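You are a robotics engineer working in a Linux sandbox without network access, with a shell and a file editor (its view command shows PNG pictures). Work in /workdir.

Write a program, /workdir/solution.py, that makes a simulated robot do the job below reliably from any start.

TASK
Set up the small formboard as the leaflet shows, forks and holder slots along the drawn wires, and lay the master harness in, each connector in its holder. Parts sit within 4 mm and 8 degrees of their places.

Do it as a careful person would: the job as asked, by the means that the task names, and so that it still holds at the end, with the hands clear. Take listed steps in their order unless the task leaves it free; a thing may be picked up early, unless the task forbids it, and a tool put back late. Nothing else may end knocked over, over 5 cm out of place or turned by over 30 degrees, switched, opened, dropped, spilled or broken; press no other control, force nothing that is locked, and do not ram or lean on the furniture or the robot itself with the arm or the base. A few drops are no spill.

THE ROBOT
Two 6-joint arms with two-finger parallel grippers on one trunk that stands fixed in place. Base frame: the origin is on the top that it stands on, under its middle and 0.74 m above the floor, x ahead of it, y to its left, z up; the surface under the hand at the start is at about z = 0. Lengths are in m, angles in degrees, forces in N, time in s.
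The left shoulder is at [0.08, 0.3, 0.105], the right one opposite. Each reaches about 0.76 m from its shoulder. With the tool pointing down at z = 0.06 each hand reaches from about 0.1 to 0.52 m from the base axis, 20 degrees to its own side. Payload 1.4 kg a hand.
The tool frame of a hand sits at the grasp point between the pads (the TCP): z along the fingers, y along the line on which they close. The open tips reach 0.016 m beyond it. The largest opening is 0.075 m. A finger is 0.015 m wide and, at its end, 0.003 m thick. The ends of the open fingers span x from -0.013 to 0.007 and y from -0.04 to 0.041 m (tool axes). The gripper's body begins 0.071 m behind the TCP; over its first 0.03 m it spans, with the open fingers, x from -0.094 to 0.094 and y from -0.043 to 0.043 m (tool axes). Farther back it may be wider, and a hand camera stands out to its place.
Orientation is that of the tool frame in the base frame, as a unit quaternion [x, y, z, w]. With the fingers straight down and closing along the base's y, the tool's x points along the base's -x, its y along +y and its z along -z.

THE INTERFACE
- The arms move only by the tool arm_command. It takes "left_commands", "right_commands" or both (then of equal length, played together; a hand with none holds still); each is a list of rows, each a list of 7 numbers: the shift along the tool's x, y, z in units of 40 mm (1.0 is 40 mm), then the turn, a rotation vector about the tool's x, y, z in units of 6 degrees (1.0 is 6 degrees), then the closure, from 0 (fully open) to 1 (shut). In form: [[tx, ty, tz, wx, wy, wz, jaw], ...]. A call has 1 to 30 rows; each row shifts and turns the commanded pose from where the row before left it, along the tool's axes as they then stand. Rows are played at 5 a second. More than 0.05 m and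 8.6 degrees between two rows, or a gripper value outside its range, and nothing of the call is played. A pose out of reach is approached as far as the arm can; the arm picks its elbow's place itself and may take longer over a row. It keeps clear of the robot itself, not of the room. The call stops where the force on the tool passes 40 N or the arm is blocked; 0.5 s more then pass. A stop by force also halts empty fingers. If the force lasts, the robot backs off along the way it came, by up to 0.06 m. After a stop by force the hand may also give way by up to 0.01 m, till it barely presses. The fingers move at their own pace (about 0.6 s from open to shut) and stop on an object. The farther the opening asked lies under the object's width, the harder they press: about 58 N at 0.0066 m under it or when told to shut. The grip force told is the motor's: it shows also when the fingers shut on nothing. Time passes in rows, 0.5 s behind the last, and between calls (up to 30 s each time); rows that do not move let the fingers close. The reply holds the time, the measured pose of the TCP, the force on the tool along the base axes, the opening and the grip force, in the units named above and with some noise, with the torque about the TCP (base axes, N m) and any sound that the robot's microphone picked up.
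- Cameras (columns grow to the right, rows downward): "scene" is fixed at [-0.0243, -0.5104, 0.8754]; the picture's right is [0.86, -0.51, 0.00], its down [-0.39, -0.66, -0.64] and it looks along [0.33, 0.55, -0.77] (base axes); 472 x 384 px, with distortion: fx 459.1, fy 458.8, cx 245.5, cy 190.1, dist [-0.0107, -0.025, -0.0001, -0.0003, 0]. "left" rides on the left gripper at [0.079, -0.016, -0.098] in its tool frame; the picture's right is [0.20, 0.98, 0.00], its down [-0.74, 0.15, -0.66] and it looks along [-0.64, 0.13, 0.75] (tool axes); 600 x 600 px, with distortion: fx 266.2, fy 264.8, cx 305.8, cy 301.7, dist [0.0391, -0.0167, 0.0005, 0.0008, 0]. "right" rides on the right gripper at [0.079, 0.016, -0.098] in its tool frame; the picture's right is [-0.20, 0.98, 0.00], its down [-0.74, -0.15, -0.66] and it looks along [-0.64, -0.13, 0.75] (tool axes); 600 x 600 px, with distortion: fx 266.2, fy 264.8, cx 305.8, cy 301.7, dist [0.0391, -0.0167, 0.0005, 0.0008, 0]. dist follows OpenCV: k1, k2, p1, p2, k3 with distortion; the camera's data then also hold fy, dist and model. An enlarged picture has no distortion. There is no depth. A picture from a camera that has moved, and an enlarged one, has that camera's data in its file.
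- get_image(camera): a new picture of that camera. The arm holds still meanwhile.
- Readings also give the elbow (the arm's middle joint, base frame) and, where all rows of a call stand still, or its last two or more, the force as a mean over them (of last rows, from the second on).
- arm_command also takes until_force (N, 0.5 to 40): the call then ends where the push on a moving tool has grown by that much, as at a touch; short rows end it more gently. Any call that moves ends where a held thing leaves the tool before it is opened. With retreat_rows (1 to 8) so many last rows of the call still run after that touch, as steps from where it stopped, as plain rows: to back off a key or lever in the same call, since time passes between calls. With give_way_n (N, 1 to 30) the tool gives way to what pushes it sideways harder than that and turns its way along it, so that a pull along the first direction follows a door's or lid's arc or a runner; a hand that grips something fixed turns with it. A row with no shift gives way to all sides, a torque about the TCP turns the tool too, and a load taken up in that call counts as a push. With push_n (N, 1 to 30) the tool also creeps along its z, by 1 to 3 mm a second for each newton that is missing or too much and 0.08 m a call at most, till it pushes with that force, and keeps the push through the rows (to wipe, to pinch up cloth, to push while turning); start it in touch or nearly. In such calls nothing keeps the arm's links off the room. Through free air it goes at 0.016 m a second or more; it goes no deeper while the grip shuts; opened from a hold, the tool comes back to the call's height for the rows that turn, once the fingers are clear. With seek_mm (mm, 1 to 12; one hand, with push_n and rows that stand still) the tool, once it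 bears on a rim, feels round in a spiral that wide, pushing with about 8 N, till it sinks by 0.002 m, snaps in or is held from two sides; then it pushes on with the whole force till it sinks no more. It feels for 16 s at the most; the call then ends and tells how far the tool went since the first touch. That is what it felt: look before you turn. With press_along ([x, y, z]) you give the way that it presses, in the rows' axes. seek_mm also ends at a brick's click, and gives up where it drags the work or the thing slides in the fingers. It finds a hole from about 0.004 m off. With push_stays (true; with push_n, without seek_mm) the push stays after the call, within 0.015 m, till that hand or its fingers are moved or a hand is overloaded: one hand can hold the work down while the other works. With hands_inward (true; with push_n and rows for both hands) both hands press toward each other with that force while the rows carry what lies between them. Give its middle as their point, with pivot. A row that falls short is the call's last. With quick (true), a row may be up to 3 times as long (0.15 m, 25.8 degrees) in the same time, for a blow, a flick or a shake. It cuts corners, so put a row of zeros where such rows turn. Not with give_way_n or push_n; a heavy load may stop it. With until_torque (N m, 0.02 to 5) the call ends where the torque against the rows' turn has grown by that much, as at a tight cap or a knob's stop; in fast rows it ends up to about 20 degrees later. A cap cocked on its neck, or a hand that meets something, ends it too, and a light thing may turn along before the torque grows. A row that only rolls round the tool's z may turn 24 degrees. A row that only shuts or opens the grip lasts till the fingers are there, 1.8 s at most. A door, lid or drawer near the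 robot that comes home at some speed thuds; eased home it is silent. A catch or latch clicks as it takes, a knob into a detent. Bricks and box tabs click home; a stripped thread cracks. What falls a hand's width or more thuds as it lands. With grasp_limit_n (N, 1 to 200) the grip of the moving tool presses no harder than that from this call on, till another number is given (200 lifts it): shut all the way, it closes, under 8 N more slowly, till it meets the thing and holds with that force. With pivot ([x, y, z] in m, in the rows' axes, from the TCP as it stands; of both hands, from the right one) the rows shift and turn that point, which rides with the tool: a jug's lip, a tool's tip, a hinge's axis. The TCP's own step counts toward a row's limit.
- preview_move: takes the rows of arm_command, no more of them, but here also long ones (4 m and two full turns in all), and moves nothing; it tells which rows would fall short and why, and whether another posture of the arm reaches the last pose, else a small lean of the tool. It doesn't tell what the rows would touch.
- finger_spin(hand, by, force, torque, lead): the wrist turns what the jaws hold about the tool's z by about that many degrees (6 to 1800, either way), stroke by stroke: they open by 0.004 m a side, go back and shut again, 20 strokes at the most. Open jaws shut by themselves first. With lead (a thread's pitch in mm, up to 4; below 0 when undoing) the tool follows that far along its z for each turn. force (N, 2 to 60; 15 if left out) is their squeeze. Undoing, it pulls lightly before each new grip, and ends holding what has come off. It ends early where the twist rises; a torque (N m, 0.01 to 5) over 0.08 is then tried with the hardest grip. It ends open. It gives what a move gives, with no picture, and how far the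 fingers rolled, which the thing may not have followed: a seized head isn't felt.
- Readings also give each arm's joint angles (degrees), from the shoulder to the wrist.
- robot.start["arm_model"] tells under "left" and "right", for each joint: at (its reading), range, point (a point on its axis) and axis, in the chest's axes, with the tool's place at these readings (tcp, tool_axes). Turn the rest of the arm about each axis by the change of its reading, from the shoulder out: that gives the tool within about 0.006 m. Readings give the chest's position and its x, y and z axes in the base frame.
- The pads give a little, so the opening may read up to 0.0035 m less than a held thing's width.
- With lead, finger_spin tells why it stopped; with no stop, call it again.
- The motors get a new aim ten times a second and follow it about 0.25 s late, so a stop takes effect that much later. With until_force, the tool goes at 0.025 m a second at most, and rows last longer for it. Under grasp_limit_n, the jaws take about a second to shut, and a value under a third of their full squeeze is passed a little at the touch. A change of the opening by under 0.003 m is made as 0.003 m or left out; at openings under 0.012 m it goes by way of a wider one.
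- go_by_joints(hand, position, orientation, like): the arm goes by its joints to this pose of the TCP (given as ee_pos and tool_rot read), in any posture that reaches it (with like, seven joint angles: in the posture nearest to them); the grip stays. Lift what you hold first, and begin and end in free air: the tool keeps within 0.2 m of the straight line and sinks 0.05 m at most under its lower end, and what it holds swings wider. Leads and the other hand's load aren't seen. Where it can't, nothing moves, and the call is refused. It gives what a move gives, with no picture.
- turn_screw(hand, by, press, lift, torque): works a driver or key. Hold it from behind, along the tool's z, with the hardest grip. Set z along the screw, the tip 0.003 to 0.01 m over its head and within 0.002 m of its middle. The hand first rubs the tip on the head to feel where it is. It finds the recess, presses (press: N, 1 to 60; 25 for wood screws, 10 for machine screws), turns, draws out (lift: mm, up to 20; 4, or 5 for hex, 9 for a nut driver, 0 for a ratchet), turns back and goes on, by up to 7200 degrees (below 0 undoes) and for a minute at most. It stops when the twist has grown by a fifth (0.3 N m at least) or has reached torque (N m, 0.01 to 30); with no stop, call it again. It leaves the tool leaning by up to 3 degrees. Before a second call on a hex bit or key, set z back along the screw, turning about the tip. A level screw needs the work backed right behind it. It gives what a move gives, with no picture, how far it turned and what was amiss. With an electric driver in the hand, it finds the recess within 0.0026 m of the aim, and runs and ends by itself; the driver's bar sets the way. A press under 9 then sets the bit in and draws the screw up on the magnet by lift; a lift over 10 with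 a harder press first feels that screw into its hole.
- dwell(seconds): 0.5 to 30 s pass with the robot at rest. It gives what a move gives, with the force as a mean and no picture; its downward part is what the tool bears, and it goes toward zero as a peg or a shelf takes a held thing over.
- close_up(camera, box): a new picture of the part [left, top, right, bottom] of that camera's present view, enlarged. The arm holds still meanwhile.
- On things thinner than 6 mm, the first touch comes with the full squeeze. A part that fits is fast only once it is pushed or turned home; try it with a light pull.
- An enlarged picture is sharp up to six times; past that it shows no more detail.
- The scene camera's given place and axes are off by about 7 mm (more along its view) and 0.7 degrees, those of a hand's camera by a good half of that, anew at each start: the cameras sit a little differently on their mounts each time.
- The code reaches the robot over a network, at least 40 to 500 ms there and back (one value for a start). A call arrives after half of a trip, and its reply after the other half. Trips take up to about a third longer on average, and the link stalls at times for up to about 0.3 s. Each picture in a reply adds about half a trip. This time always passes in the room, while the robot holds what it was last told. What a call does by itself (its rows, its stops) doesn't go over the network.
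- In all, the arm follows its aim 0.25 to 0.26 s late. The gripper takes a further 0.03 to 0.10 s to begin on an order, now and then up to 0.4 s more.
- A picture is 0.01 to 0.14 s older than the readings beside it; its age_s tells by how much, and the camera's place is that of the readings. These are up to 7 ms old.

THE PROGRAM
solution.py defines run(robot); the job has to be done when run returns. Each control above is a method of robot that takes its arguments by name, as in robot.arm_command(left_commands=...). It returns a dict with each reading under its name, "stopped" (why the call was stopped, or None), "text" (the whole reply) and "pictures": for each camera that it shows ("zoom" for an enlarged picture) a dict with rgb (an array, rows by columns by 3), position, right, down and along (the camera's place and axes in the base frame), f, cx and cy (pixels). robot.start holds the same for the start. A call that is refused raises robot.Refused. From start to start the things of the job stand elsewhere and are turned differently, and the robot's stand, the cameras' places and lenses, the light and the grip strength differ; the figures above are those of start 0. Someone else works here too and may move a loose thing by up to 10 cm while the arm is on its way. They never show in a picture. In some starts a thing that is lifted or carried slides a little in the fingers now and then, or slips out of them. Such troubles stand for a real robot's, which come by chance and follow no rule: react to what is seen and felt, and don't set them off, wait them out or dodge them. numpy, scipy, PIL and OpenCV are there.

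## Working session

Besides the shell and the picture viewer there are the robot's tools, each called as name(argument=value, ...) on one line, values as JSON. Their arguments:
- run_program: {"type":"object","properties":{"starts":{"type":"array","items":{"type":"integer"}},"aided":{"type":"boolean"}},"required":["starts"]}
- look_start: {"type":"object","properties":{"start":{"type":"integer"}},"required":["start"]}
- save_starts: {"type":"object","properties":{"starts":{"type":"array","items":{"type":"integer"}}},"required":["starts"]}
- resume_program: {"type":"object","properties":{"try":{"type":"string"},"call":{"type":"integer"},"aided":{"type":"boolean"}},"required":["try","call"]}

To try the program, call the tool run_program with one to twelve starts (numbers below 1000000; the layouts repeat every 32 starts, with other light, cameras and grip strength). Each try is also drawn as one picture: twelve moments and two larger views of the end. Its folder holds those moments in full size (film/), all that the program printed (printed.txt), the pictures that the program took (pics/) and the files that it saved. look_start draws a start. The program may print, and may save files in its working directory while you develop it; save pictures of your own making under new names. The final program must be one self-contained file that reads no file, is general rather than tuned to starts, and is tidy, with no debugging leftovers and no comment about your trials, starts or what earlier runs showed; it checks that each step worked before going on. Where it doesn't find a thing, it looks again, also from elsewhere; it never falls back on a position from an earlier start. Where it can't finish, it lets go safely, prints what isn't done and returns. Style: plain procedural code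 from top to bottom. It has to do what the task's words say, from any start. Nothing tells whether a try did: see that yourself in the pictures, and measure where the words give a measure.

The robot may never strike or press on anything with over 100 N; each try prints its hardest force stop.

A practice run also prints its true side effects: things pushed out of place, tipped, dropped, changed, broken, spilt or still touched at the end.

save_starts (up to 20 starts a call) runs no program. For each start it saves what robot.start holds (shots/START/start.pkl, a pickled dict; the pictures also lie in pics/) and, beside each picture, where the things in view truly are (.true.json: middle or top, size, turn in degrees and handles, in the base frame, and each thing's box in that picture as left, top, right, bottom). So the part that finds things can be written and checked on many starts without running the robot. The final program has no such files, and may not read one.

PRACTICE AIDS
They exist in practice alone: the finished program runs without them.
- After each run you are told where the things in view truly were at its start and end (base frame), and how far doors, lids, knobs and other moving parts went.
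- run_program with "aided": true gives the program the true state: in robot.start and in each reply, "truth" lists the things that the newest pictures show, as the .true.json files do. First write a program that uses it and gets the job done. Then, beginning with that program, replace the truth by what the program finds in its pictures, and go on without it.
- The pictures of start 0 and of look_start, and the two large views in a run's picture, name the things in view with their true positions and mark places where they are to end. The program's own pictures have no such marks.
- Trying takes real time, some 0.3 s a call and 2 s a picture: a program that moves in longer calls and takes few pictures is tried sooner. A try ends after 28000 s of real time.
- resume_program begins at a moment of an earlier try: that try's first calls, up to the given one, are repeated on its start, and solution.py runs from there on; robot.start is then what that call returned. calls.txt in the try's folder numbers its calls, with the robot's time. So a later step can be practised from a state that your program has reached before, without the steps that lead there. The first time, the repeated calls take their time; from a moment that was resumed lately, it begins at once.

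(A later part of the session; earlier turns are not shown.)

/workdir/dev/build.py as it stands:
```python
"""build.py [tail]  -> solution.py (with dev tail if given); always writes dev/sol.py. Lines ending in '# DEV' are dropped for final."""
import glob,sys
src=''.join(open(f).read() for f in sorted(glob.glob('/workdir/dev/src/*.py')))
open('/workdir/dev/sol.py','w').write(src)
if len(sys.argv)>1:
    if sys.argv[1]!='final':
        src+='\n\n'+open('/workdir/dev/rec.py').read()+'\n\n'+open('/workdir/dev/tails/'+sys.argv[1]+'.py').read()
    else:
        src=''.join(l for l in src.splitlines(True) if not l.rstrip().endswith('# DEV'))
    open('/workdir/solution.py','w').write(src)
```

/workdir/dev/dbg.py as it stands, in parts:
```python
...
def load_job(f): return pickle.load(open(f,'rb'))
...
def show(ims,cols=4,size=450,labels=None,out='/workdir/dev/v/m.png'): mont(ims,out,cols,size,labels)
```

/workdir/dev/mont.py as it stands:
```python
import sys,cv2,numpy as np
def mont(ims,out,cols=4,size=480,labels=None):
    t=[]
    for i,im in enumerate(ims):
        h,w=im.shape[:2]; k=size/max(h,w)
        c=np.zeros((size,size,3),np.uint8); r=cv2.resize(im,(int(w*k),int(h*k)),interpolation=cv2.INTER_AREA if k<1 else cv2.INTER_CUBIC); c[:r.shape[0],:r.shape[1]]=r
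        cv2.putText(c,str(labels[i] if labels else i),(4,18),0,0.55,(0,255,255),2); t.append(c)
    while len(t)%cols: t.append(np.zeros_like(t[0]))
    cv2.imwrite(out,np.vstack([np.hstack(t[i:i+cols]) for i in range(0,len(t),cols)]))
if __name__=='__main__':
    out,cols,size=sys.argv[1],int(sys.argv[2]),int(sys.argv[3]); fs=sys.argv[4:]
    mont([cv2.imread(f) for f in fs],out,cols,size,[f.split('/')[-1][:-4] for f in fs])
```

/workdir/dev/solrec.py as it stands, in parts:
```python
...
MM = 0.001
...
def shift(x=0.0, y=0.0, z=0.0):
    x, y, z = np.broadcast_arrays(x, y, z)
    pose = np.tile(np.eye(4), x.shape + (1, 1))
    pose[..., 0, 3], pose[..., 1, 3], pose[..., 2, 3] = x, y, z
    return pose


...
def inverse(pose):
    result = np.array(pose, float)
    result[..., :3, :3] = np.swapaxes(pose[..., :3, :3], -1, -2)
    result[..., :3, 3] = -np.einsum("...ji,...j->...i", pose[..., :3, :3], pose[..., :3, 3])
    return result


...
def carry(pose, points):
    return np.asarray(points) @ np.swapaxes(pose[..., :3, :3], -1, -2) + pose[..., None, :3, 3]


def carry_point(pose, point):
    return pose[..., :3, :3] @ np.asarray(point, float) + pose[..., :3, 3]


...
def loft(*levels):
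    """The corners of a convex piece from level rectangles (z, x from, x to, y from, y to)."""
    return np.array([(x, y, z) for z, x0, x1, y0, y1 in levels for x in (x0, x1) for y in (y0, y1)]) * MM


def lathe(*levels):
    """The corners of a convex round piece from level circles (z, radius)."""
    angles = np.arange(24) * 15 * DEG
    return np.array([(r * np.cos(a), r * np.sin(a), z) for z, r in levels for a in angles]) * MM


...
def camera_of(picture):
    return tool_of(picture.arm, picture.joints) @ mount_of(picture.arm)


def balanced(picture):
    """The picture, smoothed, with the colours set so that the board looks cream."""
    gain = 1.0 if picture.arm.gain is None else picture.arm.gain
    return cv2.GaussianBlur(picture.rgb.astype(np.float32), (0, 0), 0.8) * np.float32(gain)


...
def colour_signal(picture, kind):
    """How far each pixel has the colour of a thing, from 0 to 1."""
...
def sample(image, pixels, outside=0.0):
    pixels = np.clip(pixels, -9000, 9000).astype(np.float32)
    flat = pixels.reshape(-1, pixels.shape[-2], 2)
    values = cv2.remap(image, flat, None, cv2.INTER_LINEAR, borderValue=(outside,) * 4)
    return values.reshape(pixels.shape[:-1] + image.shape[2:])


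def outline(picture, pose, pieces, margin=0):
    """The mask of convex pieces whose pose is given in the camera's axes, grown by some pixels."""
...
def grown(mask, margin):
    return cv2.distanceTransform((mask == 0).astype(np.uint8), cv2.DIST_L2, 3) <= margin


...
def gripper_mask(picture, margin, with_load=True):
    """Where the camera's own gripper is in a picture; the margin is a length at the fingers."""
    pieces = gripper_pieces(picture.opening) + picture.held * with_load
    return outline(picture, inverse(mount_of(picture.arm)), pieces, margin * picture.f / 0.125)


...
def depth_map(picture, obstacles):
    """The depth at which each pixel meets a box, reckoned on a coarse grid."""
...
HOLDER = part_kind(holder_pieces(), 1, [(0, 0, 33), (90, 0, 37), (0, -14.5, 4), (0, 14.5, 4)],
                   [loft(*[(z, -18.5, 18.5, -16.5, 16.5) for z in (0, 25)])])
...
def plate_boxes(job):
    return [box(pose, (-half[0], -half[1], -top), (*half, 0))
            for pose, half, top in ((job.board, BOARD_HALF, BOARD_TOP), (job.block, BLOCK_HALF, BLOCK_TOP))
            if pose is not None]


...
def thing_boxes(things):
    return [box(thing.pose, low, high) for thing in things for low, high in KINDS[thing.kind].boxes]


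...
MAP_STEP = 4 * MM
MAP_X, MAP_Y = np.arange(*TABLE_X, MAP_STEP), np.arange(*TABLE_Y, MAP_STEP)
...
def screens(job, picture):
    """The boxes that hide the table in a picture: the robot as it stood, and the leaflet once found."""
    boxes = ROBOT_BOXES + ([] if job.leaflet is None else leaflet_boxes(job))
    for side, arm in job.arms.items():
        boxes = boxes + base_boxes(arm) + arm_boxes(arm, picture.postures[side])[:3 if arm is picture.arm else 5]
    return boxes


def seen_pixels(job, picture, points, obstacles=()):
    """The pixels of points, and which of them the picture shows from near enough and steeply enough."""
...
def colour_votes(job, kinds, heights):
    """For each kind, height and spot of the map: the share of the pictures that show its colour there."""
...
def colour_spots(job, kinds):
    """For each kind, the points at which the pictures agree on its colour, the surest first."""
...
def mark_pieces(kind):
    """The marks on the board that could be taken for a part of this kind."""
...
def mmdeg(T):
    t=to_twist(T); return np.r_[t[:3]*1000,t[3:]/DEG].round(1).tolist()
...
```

```bash
cd /workdir/dev; cat src/11_plan.py; cat dbg.py rec.py; ls tails; cat tails/t2.py
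```

```text
# ---------------------------------------------------------------- planning a move

LIFTS = np.array([0, 10, 22, 38, 55, 72]) * MM
LEAST_CLEARANCE = 1.2 * MM
EXTRA_MOVE, POOR_HOLD, UNKNOWN_WAY_ON = 2.5, 8.0, 12.0


def straight_way_up(tools):
    """The poses through which the tool should leave a grasp: straight up, and then backward too."""
    ways = np.repeat(tools[..., None, :, :], len(LIFTS), -3)
    ways[..., 2, 3] += LIFTS
    ways[..., :2, 3] -= 0.7 * np.maximum(LIFTS - 0.038, 0)[:, None] * ways[..., :2, 2]
    return ways


def way_up(arm, tool):
    """The way up from a grasp, bent where it would leave the arm's reach."""
    return tool_of(arm, within_reach(joints_for(arm, straight_way_up(tool))))


def stance_clearance(arm, tools, widths, gap, obstacles):
    """How clear the arm stays at each grasp and on its way there, and the room left in its joints."""
    ways = straight_way_up(tools)
    joints = joints_for(arm, ways)
    room, joints = joint_room(joints), within_reach(joints)
    starts_straight = length(tool_of(arm, joints[:, 2])[:, :3, 3] - ways[:, 2, :3, 3]) < 3 * MM
    clearance = np.where((room[:, 0] > LEAST_ROOM) & starts_straight, 0.03, -1.0)
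    for step, opened in [(0, 1), (0, 0), (1, 0)] + [(step, 1) for step in range(1, len(LIFTS))]:
        alive = np.flatnonzero(clearance > -2 * MM)
        for part in np.array_split(alive, len(alive) // 400 + 1) if len(alive) else []:
            clearance[part] = np.minimum(clearance[part], arm_clearance(
                arm, joints[part, step], obstacles, widths[part] + 2 * gap * opened))
    return clearance, room.min(1)


def guard_costs(arm, tools, widths):
    """What it costs that the robot may stop short of each grasp to keep clear of itself."""
    costs = np.zeros(len(tools))
    near = np.flatnonzero(tools[:, 0, 3] < 0.3)
    for part in np.array_split(near, len(near) // 400 + 1) if len(near) else []:
        joints = joints_for(arm, straight_way_up(tools[part]))
        clearance = np.min([guard_clearance(arm, joints[:, step], widths[part] + 2 * LEAST_GAP) for step in (0, 3)], 0)
        costs[part] = 6 * np.maximum(1 - clearance / (6 * MM), 0) ** 2
    return costs


def stance_costs(arm, poses, holds, obstacles):
    """What it costs to stand at each of a thing's poses with each hold; infinite where that can't be."""
    tools = (poses[:, None] @ holds.poses).reshape(-1, 4, 4)
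    widths, costs = np.tile(holds.widths, len(poses)), np.full(len(tools), np.inf)
    likely = (tools[:, 2, 2] < -0.3) & (np.abs(tools[:, 2, 1]) < 0.85)
    likely[likely] = joint_room(joints_for(arm, tools[likely])) > LEAST_ROOM
    if likely.any():
        clearance, room = stance_clearance(arm, tools[likely], widths[likely], LEAST_GAP, obstacles)
        costs[likely] = (2.5 * np.maximum(1 - clearance / 0.008, 0) ** 2 + 3 * np.maximum(1 - room / (8 * DEG), 0) ** 2
                         + 2 * np.abs(tools[likely, 2, 1]) + np.where(clearance < LEAST_CLEARANCE, np.inf, 0))
    free = np.isfinite(costs)
    if free.any():
        costs[free] += guard_costs(arm, tools[free], widths[free])
        for setback in arm.setbacks:
            distance, angle = pose_gap(setback, tools[free])
            costs[free] += 5 * np.exp(-(distance / 0.02) ** 2 - (angle / (25 * DEG)) ** 2)
    return costs.reshape(len(poses), len(holds.poses))


def some_of(holds, chosen):
    return Record(poses=holds.poses[chosen], widths=holds.widths[chosen], costs=holds.costs[chosen])


def holds_at(arm, pose, holds, obstacles):
    """Those of the holds that an arm can take on a thing at this pose, with that cost added."""
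    costs = holds.costs + stance_costs(arm, pose[None], holds, obstacles)[0]
    return some_of(Record(poses=holds.poses, widths=holds.widths, costs=costs), np.isfinite(costs))


def varied(holds, count):
    """A few of the holds: cheap ones that differ from each other."""
    costs, chosen = holds.costs.copy(), []
    while len(chosen) < min(count, len(costs)):
        chosen.append(costs.argmin())
        distance, angle = pose_gap(holds.poses[chosen[-1]], holds.poses)
        costs += 3 * np.exp(-(distance / 0.007) ** 2 - (angle / (16 * DEG)) ** 2)
        costs[chosen[-1]] = np.inf
    return some_of(holds, np.array(chosen, int))


def hole_stops(plate, hole, count, cost=0.0):
    """The ways in which a thing can sit in a hole. A stop is a pose on a plate, or on the table."""
    return [Record(plate=plate, pose=hole @ turn(Z, 2 * np.pi * index / count), cost=cost) for index in range(count)]


def place_stops(place):
    kind, x, y, angle = place
    pose = shift(x * MM, y * MM, HARNESS_ON_BOARD * (kind == "harness")) @ turn(Z, angle * DEG)
    return hole_stops("board", pose, KINDS[kind].symmetry)


def stop_poses(job, stops):
    return np.array([stop.pose if stop.plate is None else getattr(job, stop.plate) @ stop.pose for stop in stops])


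def sits_at(job, thing, place):
    return place[0] == thing.kind and any(np.allclose(thing.pose, pose, atol=MM) for pose in stop_poses(job, place_stops(place)))


def empty_places(job, places):
    return [place for place in places if not any(sits_at(job, thing, place) for thing in job.things)]


def loose_things(job):
    return [thing for thing in job.things if not any(sits_at(job, thing, place) for place in PLACES + [HARNESS_PLACE])]


def has_room(kind, poses, obstacles, margin):
    """Whether a thing at each pose would keep this far from the obstacles."""
    balls = KINDS[kind].balls
    return box_clearance(carry(poses, balls[:, :3]), balls[:, 3], obstacles) > margin


def on_table(job, kind, poses):
    inland = cv2.erode(job.table, np.ones((15, 15), np.uint8), borderValue=0).astype(np.float32)
    return map_values(inland, poses, KINDS[kind].balls[::6, :3] / MM).min(1) > 0.5


def floor_obstacles(job, thing):
    bases = [obstacle for arm in job.arms.values() for obstacle in base_boxes(arm)]
    return ROBOT_BOXES + bases + leaflet_boxes(job) + plate_boxes(job) + thing_boxes(others_than(job, thing))


def waiting_stops(job, thing):
    """Where a thing can wait to be grasped anew: a part in a free hole, the harness on the table."""
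    if thing.kind == "harness":
        x, y, angle = grid(np.arange(0.2, 0.46, 0.06), np.arange(-0.4, 0.7, 0.05), np.arange(0, 360, 20) * DEG)
        poses = shift(x, y, HARNESS_ON_TABLE) @ turn(Z, angle)
        poses = poses[on_table(job, "harness", poses) & has_room("harness", poses, floor_obstacles(job, thing), 0.02)]
        return [Record(plate=None, pose=pose, cost=2 * length(pose[:3, 3] - thing.pose[:3, 3])) for pose in poses]
    stops = [stop for plate, hole in holes(job) for stop in hole_stops(plate, hole, 4, 1.0 * (plate == "board"))]
    poses = stop_poses(job, stops)
    free = has_room(thing.kind, poses, thing_boxes(others_than(job, thing)), 0.012)
    return [stop for stop, pose, fits in zip(stops, poses, free) if fits and length(pose[:3, 3] - thing.pose[:3, 3]) > 0.01]


def lying_stops(job, thing, spins):
    """Free spots on the table where a part could lie, best with its peg pointing away from an arm."""
    corners, stops = np.vstack(KINDS[thing.kind].shape.pieces), []
    runway = np.array([(x, y, 0.0) for x in (0.02, -0.02, -0.06, -0.1, -0.14) for y in (-0.015, 0.015)])
    bearing, reach = grid(np.arange(-100, 101, 8) * DEG, np.arange(0.2, 0.56, 0.04))
    for arm, swing in itertools.product(job.arms.values(), np.arange(-120, 121, 30) * DEG):
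        spots = shift(*ARM_BASE[arm.side][:2, 3]) @ turn(Z, bearing) @ shift(reach) @ turn(Z, swing)
        clearance = box_clearance(carry(spots, runway), np.full(len(runway), 0.012), floor_obstacles(job, thing))
        costs = 100 * (0.03 - clearance) + 2 * length(spots[:, :3, 3] - thing.pose[:3, 3]) + 2 * abs(swing)
        costs[(clearance < 0.005) | ~on_table(job, thing.kind, spots)] = np.inf
        for _ in range(min(6, np.isfinite(costs).sum())):
            index = costs.argmin()
            for pose in spots[index] @ turn(Y, -90 * DEG) @ turn(Z, spins) @ shift(*-KINDS[thing.kind].middle):
                stops.append(Record(plate=None, pose=shift(z=-carry(pose, corners)[:, 2].min()) @ pose, cost=costs[index]))
            costs[length(spots[:, :3, 3] - spots[index, :3, 3]) < 0.07] = np.inf
    return [stop for stop in stops if np.isfinite(stop.cost)]


def cheapest_move(job, thing, options, stops, onward=0.0):
    """The cheapest of the options (an arm and its holds) that takes a thing to one of the stops, or None."""
    best = None
    for arm, holds in options if stops else []:
        costs = holds.costs + stance_costs(arm, stop_poses(job, stops), holds, obstacles_for(job, arm, thing))
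        costs = costs + np.reshape(onward + np.array([stop.cost for stop in stops]), (-1, 1))
        if costs.size and costs.min() < (np.inf if best is None else best.cost):
            stop, hold = np.unravel_index(costs.argmin(), costs.shape)
            best = Record(thing=thing, arm=arm, grasp=holds.poses[hold], width=holds.widths[hold], stop=stops[stop],
                          cost=costs.min())
    return best


def pick_options(job, thing):
    """For each arm, the holds that it can take on a thing; where all are poor, those that are askew too."""
    kind, options = KINDS[thing.kind], []
    for grasps in filter(None, [kind.grasps, kind.askew]):
        if not options or least_cost(options) > POOR_HOLD and thing.pose[2, 2] > 0.99:
            options += [(arm, holds_at(arm, thing.pose, grasps, obstacles_for(job, arm, thing))) for arm in job.arms.values()]
    return options


def least_cost(options):
    return min(holds.costs.min(initial=np.inf) for _, holds in options)


def move_by_waiting_stop(job, thing, options, places):
    """The best move to a stop from which the thing can go on to the first of the places."""
    stops = waiting_stops(job, thing)
    onward = np.full(len(stops), UNKNOWN_WAY_ON)
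    for arm in job.arms.values() if stops and places else []:
        obstacles = obstacles_for(job, arm, thing)
        for goal in stop_poses(job, place_stops(places[0])[:1 if thing.kind == "post" else 2]):
            holds = varied(holds_at(arm, goal, KINDS[thing.kind].grasps, obstacles), 10)
            costs = holds.costs + stance_costs(arm, stop_poses(job, stops), holds, obstacles)
            onward = np.minimum(onward, costs.min(1, initial=np.inf))
    options = [(arm, varied(holds, 30)) for arm, holds in options]
    return cheapest_move(job, thing, options, stops, onward + EXTRA_MOVE * (1 + thing.moves))


def move_by_lying_stop(job, thing, options):
    """The best move that lays a part down, if possible where it can be grasped so as to stand it up."""
    options = [(arm, varied(holds, 12)) for arm, holds in options]
    spins = {round(np.arctan2(pose[0, 1], pose[1, 1]) / DEG) % 180 for _, holds in options for pose in holds.poses}
    stops = lying_stops(job, thing, np.array([spin + flip for spin in spins for flip in (0, 180)]) * DEG)
    grasps, onward = KINDS[thing.kind].grasps, np.full(len(stops), UNKNOWN_WAY_ON)
    steep = some_of(grasps, np.abs(grasps.poses[:, 2, 2] + np.cos(40 * DEG)) < 0.01)
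    for arm in job.arms.values():
        obstacles = obstacles_for(job, arm, thing)
        for index, stop in enumerate(stops):
            holds = varied(some_of(steep, np.abs((stop.pose @ steep.poses)[:, 2, 1]) < 0.1), 10)
            onward[index] = holds_at(arm, stop.pose, holds, obstacles).costs.min(initial=onward[index])
    return cheapest_move(job, thing, options, stops, onward + UNKNOWN_WAY_ON + EXTRA_MOVE * (1 + thing.moves))


def plan_move(job, thing, options, places):
    """The next move for a thing: straight to one of the places if that is good enough, else to a stop."""
    if not np.isfinite(least_cost(options)):
        return None
    loose = thing_boxes([other for other in loose_things(job) if other is not thing])
    places = [place for place in places
              if place[0] == thing.kind and has_room(thing.kind, stop_poses(job, place_stops(place)), loose, MM).all()]
    moves = [cheapest_move(job, thing, options, [stop for place in places for stop in place_stops(place)])]
    if moves[0] is None or moves[0].cost > least_cost(options) + 1.5 + EXTRA_MOVE * (1 + thing.moves):
        moves.append(move_by_waiting_stop(job, thing, options, places))
    if not any(moves) and thing.kind != "harness":
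        moves.append(move_by_lying_stop(job, thing, options))
    return min(filter(None, moves), key=lambda move: move.cost, default=None)


def next_move(job, places):
    """The next move toward filling the places: first what has strayed onto the board, last what is in the way."""
    loose = loose_things(job)
    wanted = [thing for thing in loose if thing.kind in [place[0] for place in places]]
    waiting = [getattr(job, plate) @ hole for plate, hole in holes(job)]
    strays = [thing for thing in loose if on_plate(middle_of(thing)[None], job.board, BOARD_HALF)[0]
              and min(length(hole[:3, 3] - thing.pose[:3, 3]) for hole in waiting) > 4 * MM]
    neighbours = [thing for thing in loose if thing.moves == 0
                  and any(0 < length(middle_of(thing) - middle_of(other)) < 0.11 for other in wanted + strays)]
    for things in (strays, [thing for thing in wanted if thing.moves], wanted, neighbours):
        for thing, options in sorted([(thing, pick_options(job, thing)) for thing in things], key=lambda pair: least_cost(pair[1])):
            move = plan_move(job, thing, options, places)
            if move is not None:
                return move
    return None
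import sys; sys.path.insert(0,'/workdir/dev')
src=open('/workdir/dev/sol.py').read()+open('/workdir/dev/rec.py').read()
exec(compile(src,'/workdir/dev/solrec.py','exec'))
open('/workdir/dev/solrec.py','w').write(src)
from mont import mont
np.set_printoptions(suppress=True,linewidth=200)
def load_job(f): return pickle.load(open(f,'rb'))
def draw_fit(picture,fit,im=None,k=1):
    im=picture.rgb[...,::-1].copy() if im is None else im
    if fit is None: return im
    ss=[s for s in fit.sights if np.allclose(s.view.camera,camera_of(picture),atol=2e-3) and s.view.f==picture.f] or fit.sights[:len(fit.sights)==1]
    for p,m in (zip(ss[0].edges.pixels,ss[0].edges.matched) if ss else []):
        cv2.circle(im,(int(p[0]*8),int(p[1]*8)),8*k,(0,255,0) if m>0.4 else (255,0,255),-1,cv2.LINE_AA,3)
    return im
def draw_shape(picture,shape,pose,im=None,col=(0,255,255),k=1):
    im=picture.rgb[...,::-1].copy() if im is None else im
    local=inverse(camera_of(picture))@pose
    idx,_,_=visible_edges(shape,local); P=carry(local,shape.points[idx]); P=P[P[:,2]>0.02]
    for p in np.clip(project(picture,P),-999,1999): cv2.circle(im,(int(p[0]*8),int(p[1]*8)),6*k,col,-1,cv2.LINE_AA,3)
    return im
def show(ims,cols=4,size=450,labels=None,out='/workdir/dev/v/m.png'): mont(ims,out,cols,size,labels)
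# ---- dev only: recording and replay
import pickle, os, time, sys, json, glob, traceback
class Recorder:
    def __init__(self, robot):
        self.robot=robot; self.start=robot.start; self.Refused=robot.Refused; self.n=0; self.truth=robot.start.get('truth')
        self.alltruth=list(self.truth or []); self.f=open('rec.pkl','wb'); pickle.dump(dict(robot.start),self.f); self.t=0; self.cpu=time.process_time()
    def __getattr__(self,name):
        def call(**k):
            self.n+=1
            try: r=getattr(self.robot,name)(**k)
            except self.Refused as e:
                pickle.dump((name,k,str(e)),self.f); self.f.flush(); raise
            light=dict(r); self.t=r.get('t',self.t)
            if r.get('truth') is not None: self.truth=r['truth']; self.alltruth+=r['truth']
            light['pictures']={c:{**p,'rgb':None} for c,p in r.get('pictures',{}).items()}
            pickle.dump((name,k,light),self.f); self.f.flush()
            return r
        return call
class EndOfLog(BaseException): pass
class Replay:
    class Refused(Exception): pass
    def __init__(self,folder,strict=False,stop=None):
        self.folder=folder; self.log=[]; self.n=0; self.t=0; self.strict=strict; self.stop=stop; self.drift=False
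        with open(folder+'/rec.pkl','rb') as f:
            self.start=pickle.load(f)
            while True:
                try: self.log.append(pickle.load(f))
                except Exception: break
        self.truth=self.start.get('truth')
    def reply(self,n):
        r=self.log[n-1][2]
        if isinstance(r,str): raise self.Refused(r)
        r=dict(r); r['pictures']={c:{**p,'rgb':cv2.imread(f'{self.folder}/pics/{n:03d}_{c}.png')[...,::-1].copy()} for c,p in r['pictures'].items()}
        return r
    def __getattr__(self,name):
        def call(**k):
            if self.n>=len(self.log) or self.n==self.stop: raise EndOfLog()
            self.n+=1; nm,kk,r=self.log[self.n-1]
            if nm!=name or set(kk)!=set(k): print('replay diverged at',self.n,nm,name); raise EndOfLog()
            if kk!=k and not self.drift: self.drift=True; print('replay: arguments differ from call',self.n)
            r=self.reply(self.n); self.t=r.get('t',self.t)
            if r.get('truth') is not None: self.truth=r['truth']
            return r
        return call
def save_job(job,name):
    robot=job.robot; job.robot=None; pickle.dump(job,open(name,'wb')); job.robot=robot
def say(job,*a):
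    print(f'[{job.robot.n} {job.robot.t:.0f}s]',*a,flush=True)
def mmdeg(T):
    t=to_twist(T); return np.r_[t[:3]*1000,t[3:]/DEG].round(1).tolist()
def note(job,*a):
    """to log.txt only"""
    line=' '.join(map(str,(f'[{getattr(job.robot,"n",0)} {getattr(job.robot,"t",0):.0f}s]',)+a))
    if isinstance(job.robot,Recorder): open('log.txt','a').write(line+'\n')
    else: print(line)
def keep(job,name,**k):
    """save light data of one vision step for offline work"""
    if isinstance(job.robot,Recorder):
        robot,pics=job.robot,job.pictures; job.robot=None; job.pictures=[]
        os.makedirs('k',exist_ok=True); pickle.dump(Record(job=job,**k),open(f'k/{robot.n:04d}_{name}.pkl','wb')); job.robot,job.pictures=robot,pics
def describe(job,m):
    T=m.thing.pose@m.grasp; S=stop_poses(job,[m.stop])[0]; U=S@m.grasp
    tl=lambda T:round(np.degrees(np.arccos(np.clip(-T[2,2],-1,1)))*(-1 if T[2,0]>0 else 1))
    return f"{m.thing.kind} {np.round(m.thing.pose[:3,3],3)} t{np.degrees(np.arccos(m.thing.pose[2,2].clip(-1,1))):.0f} {m.arm.side[0]} w{m.width*1000:.0f} tool {tl(T)}>{tl(U)} -> {m.stop.plate} {np.round(m.stop.pose[:2,3]*1000).astype(int)} {heading(m.stop.pose)/DEG:.0f} c{m.cost:.1f}"
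def state(job,arm,goal):
    d=tool_of(arm)[:3,3]-goal[:3,3]; r=job.reply
    extra=[l for l in r['text'].splitlines() if not l.startswith(('t:','left_','right_','chest','left joints allow','right joints allow','stops so far'))]
    return f"off {np.round(d*1000,1)} ang {pose_gap(tool_of(arm),goal)[1]/DEG:.1f} F {r[arm.side+'_force']} w {r[arm.side+'_width']} {extra or ''}"
cal.py
data.py
jam.py
probe.py
stretch.py
survey.py
t1.py
t2.py
_run=run
def run(robot):
    try: _run(Recorder(robot))
    except Exception: traceback.print_exc(file=sys.stdout)
    job=JOB[0]; log=open('log.txt').read() if os.path.exists('log.txt') else ''
    say(job,'end cpu',round(time.process_time()),{k:log.count(k) for k in ('LOST','SETBACK','SEARCH','STUCK','UNSEEN','slid','seek_mm','SHIFTED')})
```

```bash
cd /workdir/runs/017_start25; ls; cat printed.txt | head -20; grep -n "SEARCH\|STUCK\|SETBACK\|LOST\|stopped" log.txt | head -40
```

```text
calls.txt
film
film.png
job.pkl
k
log.txt
pics
printed.txt
rec.pkl
solution.py
[360 932s] missing ['white'] 244.613773339
Not in place: white, harness
[1719 4112s] end cpu 990 {'LOST': 2, 'SETBACK': 0, 'SEARCH': 13, 'STUCK': 4, 'UNSEEN': 0, 'slid': 3, 'seek_mm': 0, 'SHIFTED': 0}
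2:[193 510s] SEARCH ['white'] None
3:[273 707s] SEARCH ['white'] None
15:[377 977s]   LOST fork [0.298 0.118 0.105]
16:[379 980s] SEARCH ['fork', 'white'] [0.29855921 0.11843286 0.12490037]
17:[415 1083s] SEARCH ['white'] None
18:[493 1276s] SEARCH ['white'] None
212:[830 1975s]   LOST fork [ 0.142 -0.03   0.007]
389:[1061 2368s] STUCK
390:[1061 2368s] SEARCH ['white', 'harness'] None
392:[1143 2590s] SEARCH ['white'] None
393:[1226 2788s] STUCK
394:[1226 2788s] SEARCH ['white', 'harness'] None
396:[1308 3008s] SEARCH ['white'] None
397:[1393 3241s] STUCK
398:[1393 3241s] SEARCH ['white', 'harness'] None
400:[1474 3474s] SEARCH ['white'] None
401:[1550 3649s] STUCK
402:[1550 3649s] SEARCH ['white', 'harness'] None
404:[1635 3881s] SEARCH ['white'] None
```

View /workdir/runs/017_start25/film.png

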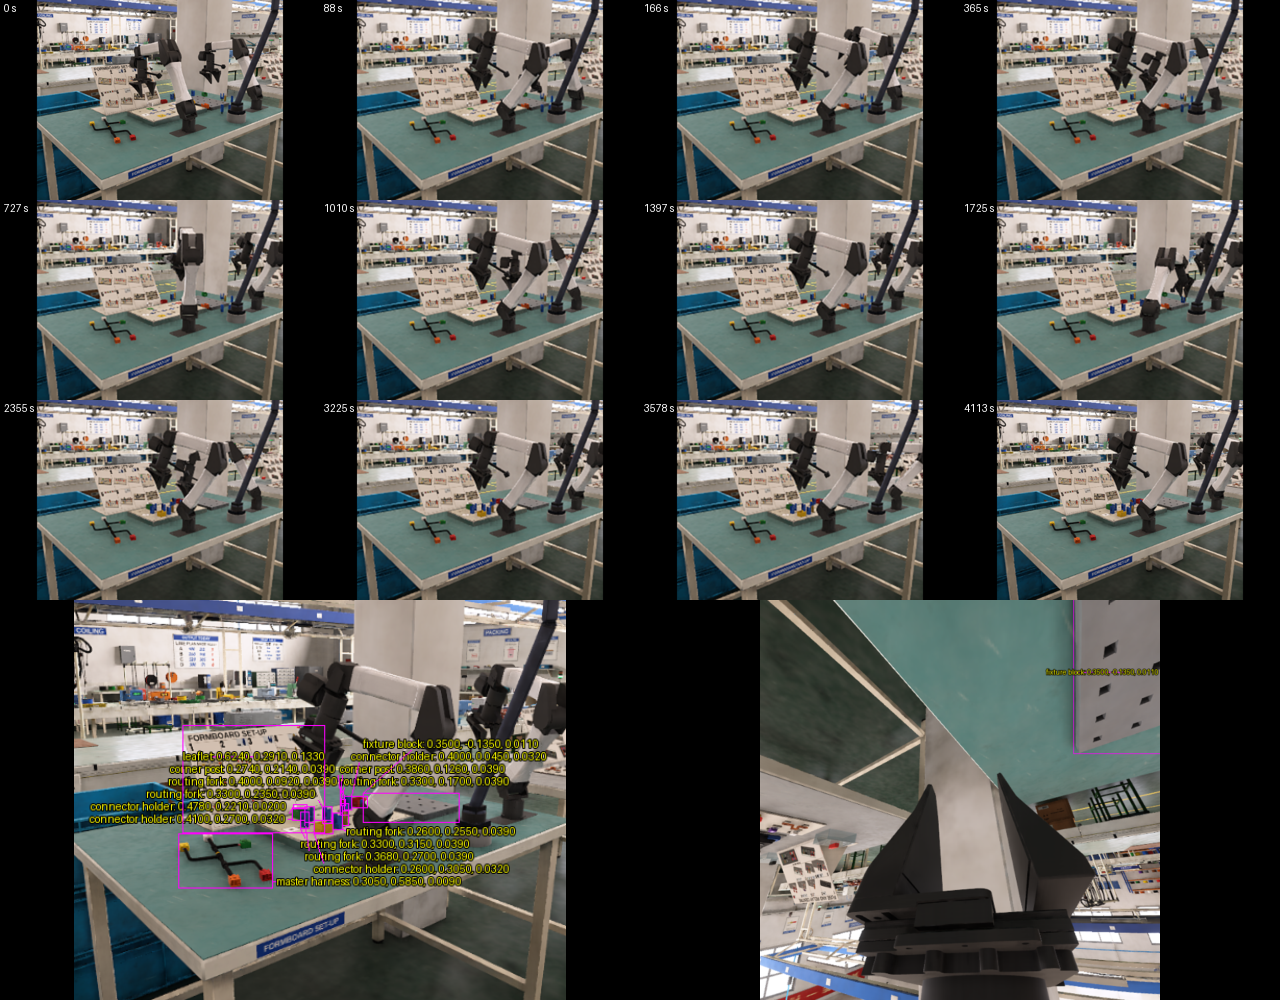

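```bash
cd /workdir/dev; python3 build.py; cat > e6.py <<'E'
exec(open('/workdir/dev/dbg.py').read())
job=load_job('/workdir/runs/017_start25/job.pkl')
print(mmdeg(job.board), mmdeg(job.leaflet), len(job.pictures))
sp=colour_spots(job,['white'])
for s in sp['white']: print(s.point.round(3), round(float(s.votes),2))
points,votes=colour_votes(job,['white'],np.array([7,20,31,42,56])*MM)
p=np.array([0.478,0.221,0.027])
i,j=int((p[0]-MAP_X[0])/MAP_STEP),int((p[1]-MAP_Y[0])/MAP_STEP)
print(votes[0][:,i-6:i+7,j].round(2)); print(job.table[i-6:i+7,j])
ims=[]
for pic in job.pictures:
    px,sh=seen_pixels(job,pic,p[None,None],plate_boxes(job))
    u,v=px[0,0]
    if 0<u<pic.rgb.shape[0] and 0<v<pic.rgb.shape[0] and sh[0,0]:
        im=pic.rgb[...,::-1].copy(); cv2.circle(im,(int(u),int(v)),30,(0,0,255),1)
        s=(colour_signal(pic,'white')*255).astype(np.uint8)
        kn=outline(pic,inverse(camera_of(pic))@job.board,mark_pieces('white'),2)|grown(depth_map(pic,screens(job,pic))<9,3)
        s3=np.dstack([s,s,np.where(kn,160,s)]).astype(np.uint8)
        x0,y0=int(max(u-80,0)),int(max(v-80,0))
        ims+=[im[y0:y0+160,x0:x0+160],s3[y0:y0+160,x0:x0+160]]
print(len(ims))
show(ims[:16],4,320)
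E
python3 e6.py
```

```text
[321.2, 200.3, 26.0, 0.0, 0.0, -89.8] [519.4, 289.4, 0.0, 0.0, 0.0, -87.9] 28
[0.458 0.21  0.031] 0.62
[0.479 0.236 0.03 ] 0.43
[ 0.69  -0.404  0.056] 0.42
[0.435 0.2   0.056] 0.4
[ 0.493 -0.414  0.049] 0.38
[0.366 0.089 0.034] 0.37
[0.486 0.206 0.01 ] 0.35
[ 0.529 -0.416  0.048] 0.34
[ 0.345 -0.138  0.051] 0.33
[ 0.458 -0.413  0.05 ] 0.32
[ 0.372 -0.106  0.037] 0.32
[ 0.353 -0.085  0.035] 0.31
[0.347 0.246 0.035] 0.31
[ 0.408 -0.104  0.036] 0.3
[[0.   0.24 0.39 0.46 0.49 0.45 0.41 0.48 0.51 0.37 0.44 0.35 0.2 ]
 [0.53 0.53 0.52 0.52 0.51 0.35 0.17 0.17 0.12 0.26 0.63 0.26 0.  ]
 [0.7  0.63 0.41 0.23 0.07 0.   0.   0.   0.07 0.44 0.51 0.   0.  ]
 [0.35 0.12 0.   0.01 0.1  0.16 0.21 0.4  0.56 0.   0.   0.   0.  ]
 [0.42 0.61 0.39 0.61 0.63 0.52 0.12 0.   0.   0.   0.   0.   0.  ]]
[1 1 1 1 1 1 1 1 1 1 1 1 1]
10
```

View /workdir/dev/v/m.png

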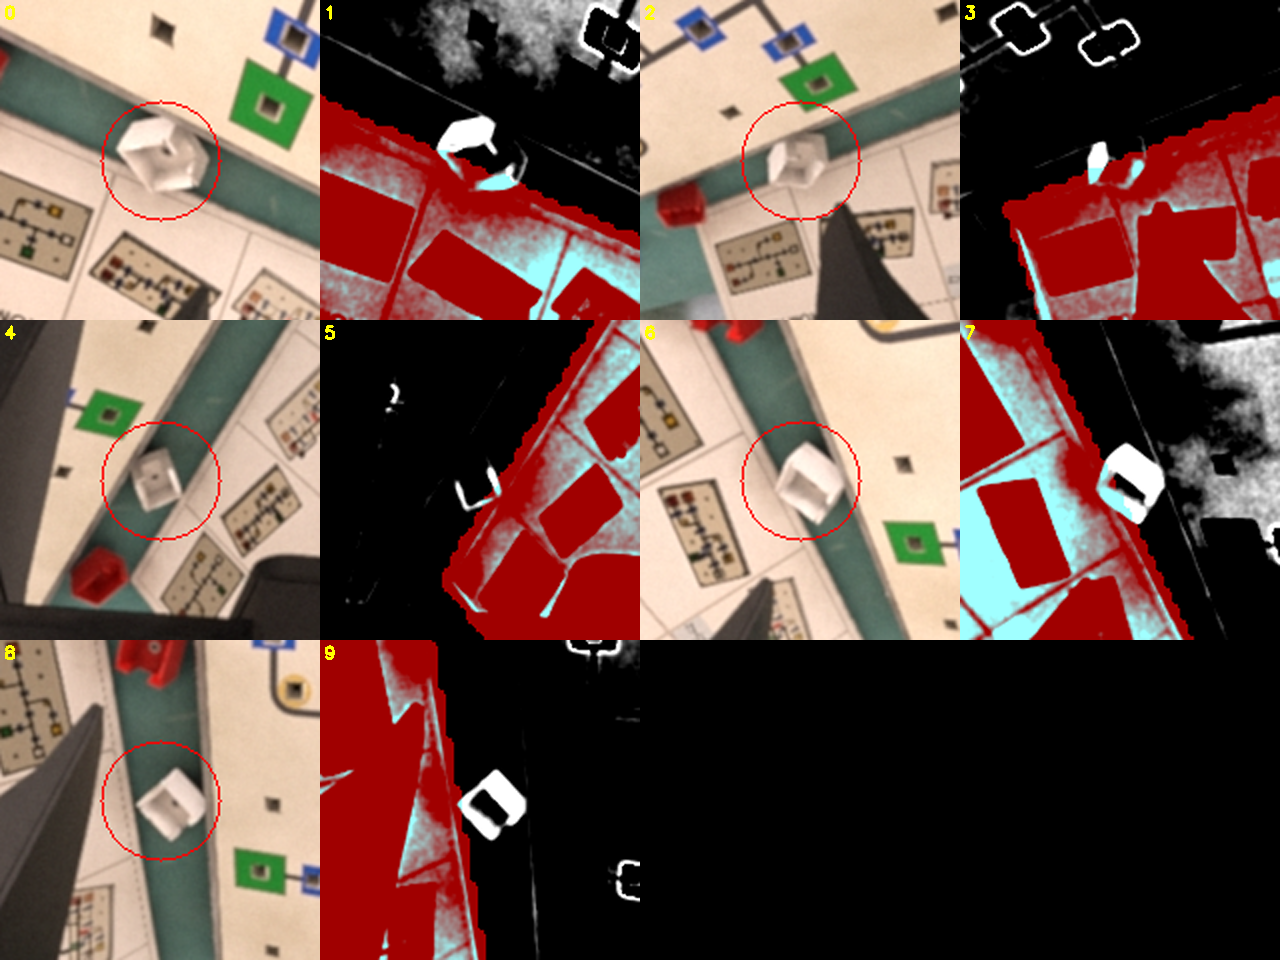

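```bash
cd /workdir/dev; cat src/08_calibrate.py | sed -n 1,75p; ls /workdir/runs | tr '\n' ' '
```

```text
# ---------------------------------------------------------------- calibrating on the board

MARKED = ("red", "orange", "yellow", "green", "fork")
FLAT = [0, 1, 5]
VIEW_NOISE = spread(0.4 * MM, 0.1 * DEG)


def plate_view(picture, obstacles=()):
    """A picture made ready for fitting the board or the block, with all that stands before them left out."""
    hidden = gripper_mask(picture, 3 * MM if picture.arm.calibrated else 8 * MM)
    return edge_view(picture, -np.log(balanced(picture).min(2) + 25), hidden, obstacles)


def colour_blobs(picture):
    """The kinds and the middle pixels of the patches that have the colour of a mark."""
    in_sight = ~gripper_mask(picture, 5 * MM)
    kinds, middles = [], []
    for kind in MARKED:
        mask = (in_sight & (colour_signal(picture, kind) > 0.4)).astype(np.uint8)
        for contour in cv2.findContours(mask, cv2.RETR_EXTERNAL, cv2.CHAIN_APPROX_SIMPLE)[0]:
            moments = cv2.moments(cv2.convexHull(contour))
            if moments["m00"] > 60:
                kinds.append(kind)
                middles.append((moments["m10"] / moments["m00"], moments["m01"] / moments["m00"]))
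    return np.array(kinds), np.array(middles)


def board_guesses(picture):
    """Poses of the board that put its marks on patches of their colours, the best first."""
    kinds, pixels = colour_blobs(picture)
    if len(kinds) < 4:
        return []
    marks = np.array([(x, y, 0) for kind, x, y, _ in PLACES if kind in MARKED]) * MM
    same = np.array([kinds == place[0] for place in PLACES if place[0] in MARKED])
    spots = point_at_height(picture, pixels, BOARD_TOP * MM)
    poses = []
    for turned in turn(Z, np.arange(0, 360, 5) * DEG):
        poses += [shift(*(spots[blob] - carry_point(turned, marks[mark]))) @ turned for mark, blob in np.argwhere(same)]
    poses = np.array(poses)
    gaps = np.where(same, length(carry(poses, marks)[:, :, None] - spots), 1).min(2)
    poses = poses[np.argsort(-np.exp(-(gaps / 0.018) ** 2).sum(1))[:25]]
    to_camera, stiffness, rated = inverse(camera_of(picture)), np.linalg.inv(spread(0.02, 5 * DEG)), []
    nudges = from_twist(np.vstack([np.zeros(6), 1e-5 * np.eye(6)]))
    for first in poses:
        pose = first
        for scale in (30, 20, 12, 8, 5):
            seen = project(picture, carry(to_camera @ pose @ nudges, marks))
            distance = np.where(same, length(seen[0][:, None] - pixels), 1e4)
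            miss = (pixels[distance.argmin(1)] - seen[0]).ravel()
            weight = np.exp(-(distance.min(1) / scale) ** 2)
            jacobian = (seen[1:] - seen[0]).reshape(6, -1).T / 1e-5
            weighted = jacobian.T * np.repeat(weight, 2) / 4
            pull = weighted @ miss + stiffness @ to_twist(inverse(pose) @ first)
            pose = pose @ from_twist(np.linalg.solve(weighted @ jacobian + stiffness, pull))
        rated.append((weight.sum(), pose))
    return [pose for score, pose in sorted(rated, key=lambda pair: -pair[0])[:3] if score > 3]


def find_board(picture):
    """Fit the board in a picture without relying on where it is thought to be."""
    view = plate_view(picture)
    for guess in board_guesses(picture):
        fit = fit_shape([view], BOARD, guess, spread(0.02, 5 * DEG), (12, 9, 7, 5, 4, 3, 2, 2))
        if fit.match > 0.82 and fit.count > 150:
            return fit
    return None


def bare_colours(job, picture):
    """The colours that a picture shows on the bare parts of the board."""
    bare = np.array([(x, y, 0) for x in range(-170, 171, 10) for y in (-25, 22, 100)]) * MM
    pixels = project(picture, carry(inverse(camera_of(picture)) @ job.board, bare))
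    colours = sample(np.where(gripper_mask(picture, 8 * MM)[..., None], np.nan, picture.rgb).astype(np.float32),
002_start1 004_start10 005_start12 006_start12 007_start10 007_start42 007_start74 008_start18 008_start19 008_start23 009_start10 009_start11 009_start14 009_start24 009_start5 009_start6 010_start1 010_start3 011_start1 011_start14 011_start3 011_start6 012_start0 012_start11 012_start13 012_start15 012_start2 012_start4 012_start5 012_start6 013_start16 013_start17 013_start18 013_start19 013_start20 013_start21 013_start4 013_start5 014_start17 015_start17 016_start10 016_start12 016_start22 016_start23 016_start24 016_start7 016_start8 016_start9 017_start16 017_start17 017_start25 017_start26 017_start27 017_start28 017_start29 017_start7 018_start17 019_start17 
```

```bash
cd /workdir/dev; cat > e7.py <<'E'
exec(open('/workdir/dev/dbg.py').read())
import re
out={}
for run in sorted(glob.glob('/workdir/runs/01[2-7]_*')):
    if not os.path.exists(run+'/job.pkl'): continue
    try: job=load_job(run+'/job.pkl')
    except Exception as e: print(run,e); continue
    ws=[t for t in job.things if t.kind=='white']
    pose=ws[0].pose if ws else None
    if pose is None:
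        if 'start25' not in run: continue
        pose=shift(0.478,0.221,0.0143)
    W,B,K,T=[],[],[],[]
    for pic in job.pictures:
        if pic.rgb is None: continue
        im=balanced(pic); tc=inverse(camera_of(pic))
        px,sh=seen_pixels(job,pic,carry_point(pose,HOLDER.middle)[None,None],plate_boxes(job)+thing_boxes([t for t in job.things if t.kind!='white']))
        if sh[0,0]:
            m=outline(pic,tc@pose,[loft((0,-16,16,-14,14),(20,-16,16,-14,14))] if ws else [lathe((0,14),(20,14))])
            m=cv2.erode(m.astype(np.uint8),np.ones((3,3)))>0
            m&=~gripper_mask(pic,4*MM)
            W.append(im[m])
        bare=np.array([(x,y,0) for x in range(-170,171,4) for y in (-25,22,100,-100)])*MM
        px,sh=seen_pixels(job,pic,carry(job.board,bare)[None],thing_boxes(job.things)); B.append(sample(im,px)[sh])
        if job.block is not None:
            bare=np.array([(x,y,0) for x in range(-130,131,4) for y in (-29,29,78,-78)])*MM
            px,sh=seen_pixels(job,pic,carry(job.block,bare)[None],thing_boxes(job.things)); K.append(sample(im,px)[sh])
    out[os.path.basename(run)]=[np.vstack(a) if a else np.zeros((0,3)) for a in (W,B,K)]
pickle.dump(out,open('whites.pkl','wb'))
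for k,(W,B,K) in out.items():
    s=''
    for A in (W,B,K):
        if len(A)==0: s+=' | -'; continue
        hsv=cv2.cvtColor(A[None].astype(np.float32),cv2.COLOR_RGB2HSV)[0]
        gb=np.log(A[:,1]/A[:,2]); rg=np.log(A[:,0]/A[:,1])
        q=lambda x,m=100:'/'.join(f'{v*m:.0f}' for v in np.percentile(x,[15,50,85]))
        s+=f' | sat {q(hsv[:,1])} v {q(hsv[:,2],1)} gb {q(gb)} rg {q(rg)}'
    print(k[:3]+'_'+k[9:],s)
E
python3 e7.py
```

```text
012_0  | sat 3/4/4 v 145/211/222 gb 2/2/3 rg -1/1/2 | sat 12/12/13 v 174/189/203 gb 9/9/10 rg 3/4/4 | sat 6/7/8 v 94/102/111 gb -4/-3/-3 rg -4/-4/-3
012_11  | sat 2/4/6 v 132/150/179 gb 2/3/4 rg -2/1/2 | sat 12/13/13 v 170/184/201 gb 9/10/11 rg 3/4/4 | sat 6/7/8 v 91/99/106 gb -5/-4/-3 rg -5/-3/-2
012_13  | sat 3/6/7 v 135/160/193 gb 3/4/5 rg -2/2/3 | sat 12/13/14 v 172/188/198 gb 9/10/11 rg 3/4/4 | sat 3/5/6 v 96/104/117 gb -4/-3/-2 rg -3/-2/-1
012_15  | sat 2/6/9 v 139/169/219 gb 0/4/6 rg -2/2/4 | sat 12/13/14 v 171/188/200 gb 9/10/11 rg 3/4/4 | sat 4/5/7 v 100/108/115 gb -4/-3/-2 rg -3/-3/-2
012_2  | sat 4/7/8 v 126/153/178 gb 3/4/6 rg 1/3/3 | sat 12/13/14 v 173/186/196 gb 9/10/11 rg 3/4/4 | sat 2/4/5 v 95/103/111 gb -3/-2/-1 rg -3/-2/-1
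012_4  | sat 4/6/8 v 130/160/182 gb 2/4/6 rg 0/2/3 | sat 12/13/14 v 172/189/198 gb 9/10/11 rg 3/4/4 | sat 3/5/7 v 93/100/107 gb -3/-2/-1 rg -4/-3/-1
012_6  | sat 2/4/8 v 121/168/228 gb 1/3/5 rg 0/1/3 | sat 12/13/14 v 174/188/201 gb 9/10/11 rg 3/4/4 | sat 1/2/4 v 98/105/112 gb -2/-1/0 rg -2/-1/-0
013_16  | sat 2/5/8 v 139/174/191 gb 1/3/5 rg -2/1/3 | sat 12/13/14 v 178/190/199 gb 9/10/11 rg 3/4/4 | sat 4/5/7 v 99/104/109 gb -4/-3/-2 rg -3/-2/-2
013_17  | sat 4/7/9 v 118/156/227 gb 3/5/5 rg -0/2/4 | sat 11/12/14 v 174/188/197 gb 9/10/11 rg 3/4/4 | sat 1/2/4 v 97/103/109 gb -2/-2/-1 rg -2/-1/-0
013_18  | sat 2/6/7 v 141/164/195 gb 1/4/5 rg -0/2/3 | sat 12/13/14 v 171/187/198 gb 9/10/11 rg 3/4/4 | sat 3/5/6 v 94/100/110 gb -4/-3/-2 rg -3/-2/-1
013_19  | sat 4/6/9 v 124/151/181 gb -1/4/6 rg -3/2/4 | sat 11/12/14 v 169/188/197 gb 9/10/11 rg 3/4/4 | sat 4/5/7 v 96/104/112 gb -4/-3/-2 rg -3/-3/-2
013_20  | sat 3/7/9 v 144/175/202 gb 2/4/6 rg -1/3/4 | sat 11/13/14 v 174/189/200 gb 8/10/11 rg 3/4/4 | sat 0/1/2 v 103/108/115 gb -1/-0/0 rg -0/0/1
013_21  | sat 3/6/8 v 130/154/201 gb 2/4/5 rg -2/2/4 | sat 12/13/14 v 172/187/198 gb 9/10/11 rg 3/4/4 | sat 1/1/2 v 95/101/110 gb -1/-0/0 rg -1/-1/0
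013_4  | sat 4/6/8 v 126/155/180 gb -0/4/7 rg -2/1/2 | sat 12/12/14 v 169/187/198 gb 9/9/11 rg 3/4/4 | sat 3/5/7 v 93/103/111 gb -4/-3/-2 rg -4/-3/-1
013_5  | sat 3/5/8 v 118/147/182 gb 2/3/5 rg 1/2/3 | sat 12/13/14 v 176/189/202 gb 9/10/11 rg 3/4/4 | sat 3/4/6 v 96/104/114 gb -3/-2/-1 rg -3/-2/-1
016_10  | sat 2/3/8 v 137/153/176 gb 0/2/4 rg -3/-0/4 | sat 11/12/13 v 171/189/200 gb 8/9/10 rg 3/4/4 | sat 1/2/2 v 95/101/110 gb -2/-1/-1 rg -1/0/1
016_12  | sat 1/5/9 v 108/138/173 gb 1/4/6 rg -0/2/3 | sat 11/12/14 v 172/189/201 gb 9/10/11 rg 3/4/4 | sat 2/3/4 v 106/113/119 gb -2/-1/-1 rg -2/-1/-1
016_22  | sat 3/4/7 v 138/182/210 gb 2/3/5 rg -0/2/3 | sat 12/13/14 v 177/189/197 gb 9/10/11 rg 3/4/4 | sat 1/2/3 v 100/105/111 gb -2/-2/-1 rg -1/-1/-0
016_23  | sat 5/6/7 v 106/149/199 gb 3/4/5 rg 1/2/3 | sat 12/13/13 v 172/189/196 gb 9/10/11 rg 3/4/4 | sat 5/6/8 v 97/104/110 gb -5/-4/-3 rg -4/-3/-2
016_24  | sat 2/7/9 v 114/149/214 gb -0/4/6 rg -1/3/4 | sat 11/12/13 v 174/189/202 gb 9/9/10 rg 3/4/4 | sat 3/5/6 v 99/107/114 gb -3/-3/-2 rg -3/-2/-1
016_7  | sat 3/4/7 v 140/156/179 gb 2/3/4 rg -1/1/3 | sat 11/12/14 v 173/189/199 gb 8/9/11 rg 3/4/4 | sat 2/4/5 v 94/100/108 gb -3/-2/-1 rg -3/-2/-1
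016_8  | sat 1/5/10 v 140/183/241 gb -0/4/6 rg 0/2/4 | sat 11/12/14 v 173/190/198 gb 8/9/11 rg 3/4/4 | sat 5/6/8 v 108/114/121 gb -4/-3/-2 rg -4/-3/-2
016_9  | sat 3/5/7 v 139/170/184 gb 2/3/5 rg -0/2/3 | sat 12/13/14 v 172/187/204 gb 9/10/11 rg 3/4/4 | sat 3/4/6 v 94/101/107 gb -3/-2/-1 rg -3/-2/-1
017_16  | sat 2/5/7 v 126/149/185 gb 1/3/6 rg -2/1/2 | sat 11/12/14 v 170/188/198 gb 8/9/10 rg 3/4/4 | sat 5/6/7 v 100/107/114 gb -4/-4/-3 rg -3/-3/-2
017_17  | sat 3/7/9 v 121/144/197 gb 2/4/5 rg 1/3/4 | sat 11/12/14 v 171/189/197 gb 8/9/11 rg 3/4/5 | sat 1/2/3 v 97/105/112 gb -2/-2/-1 rg -1/-0/0
017_25  | sat 4/12/14 v 131/154/192 gb 3/7/9 rg -1/5/6 | sat 11/13/15 v 177/190/201 gb 9/10/11 rg 2/4/4 | sat 1/2/3 v 105/112/119 gb -0/1/2 rg -0/1/2
017_26  | sat 3/6/8 v 127/146/166 gb 3/4/5 rg -2/2/3 | sat 12/13/14 v 170/189/199 gb 9/10/11 rg 3/4/4 | sat 3/5/6 v 93/102/109 gb -4/-3/-1 rg -3/-2/-1
017_27  | sat 3/5/8 v 118/148/165 gb 2/3/5 rg 1/2/3 | sat 11/13/14 v 172/188/198 gb 9/10/11 rg 3/4/4 | sat 1/2/4 v 95/103/109 gb -2/-1/-0 rg -1/-0/1
017_28  | sat 3/4/5 v 103/187/204 gb 2/3/4 rg -0/2/2 | sat 12/13/14 v 171/188/198 gb 9/10/11 rg 3/4/4 | sat 5/6/7 v 94/101/107 gb -4/-3/-2 rg -4/-3/-2
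017_29  | sat 3/5/7 v 131/146/175 gb 2/3/4 rg -1/2/3 | sat 12/13/14 v 171/189/203 gb 9/10/11 rg 3/4/4 | sat 4/5/7 v 92/101/111 gb -4/-3/-2 rg -3/-2/-2
017_7  | sat 4/6/8 v 129/155/177 gb 3/4/5 rg 1/2/4 | sat 12/13/14 v 169/188/200 gb 9/10/11 rg 3/4/4 | sat 2/3/5 v 97/104/113 gb -3/-2/-0 rg -3/-2/-1
```

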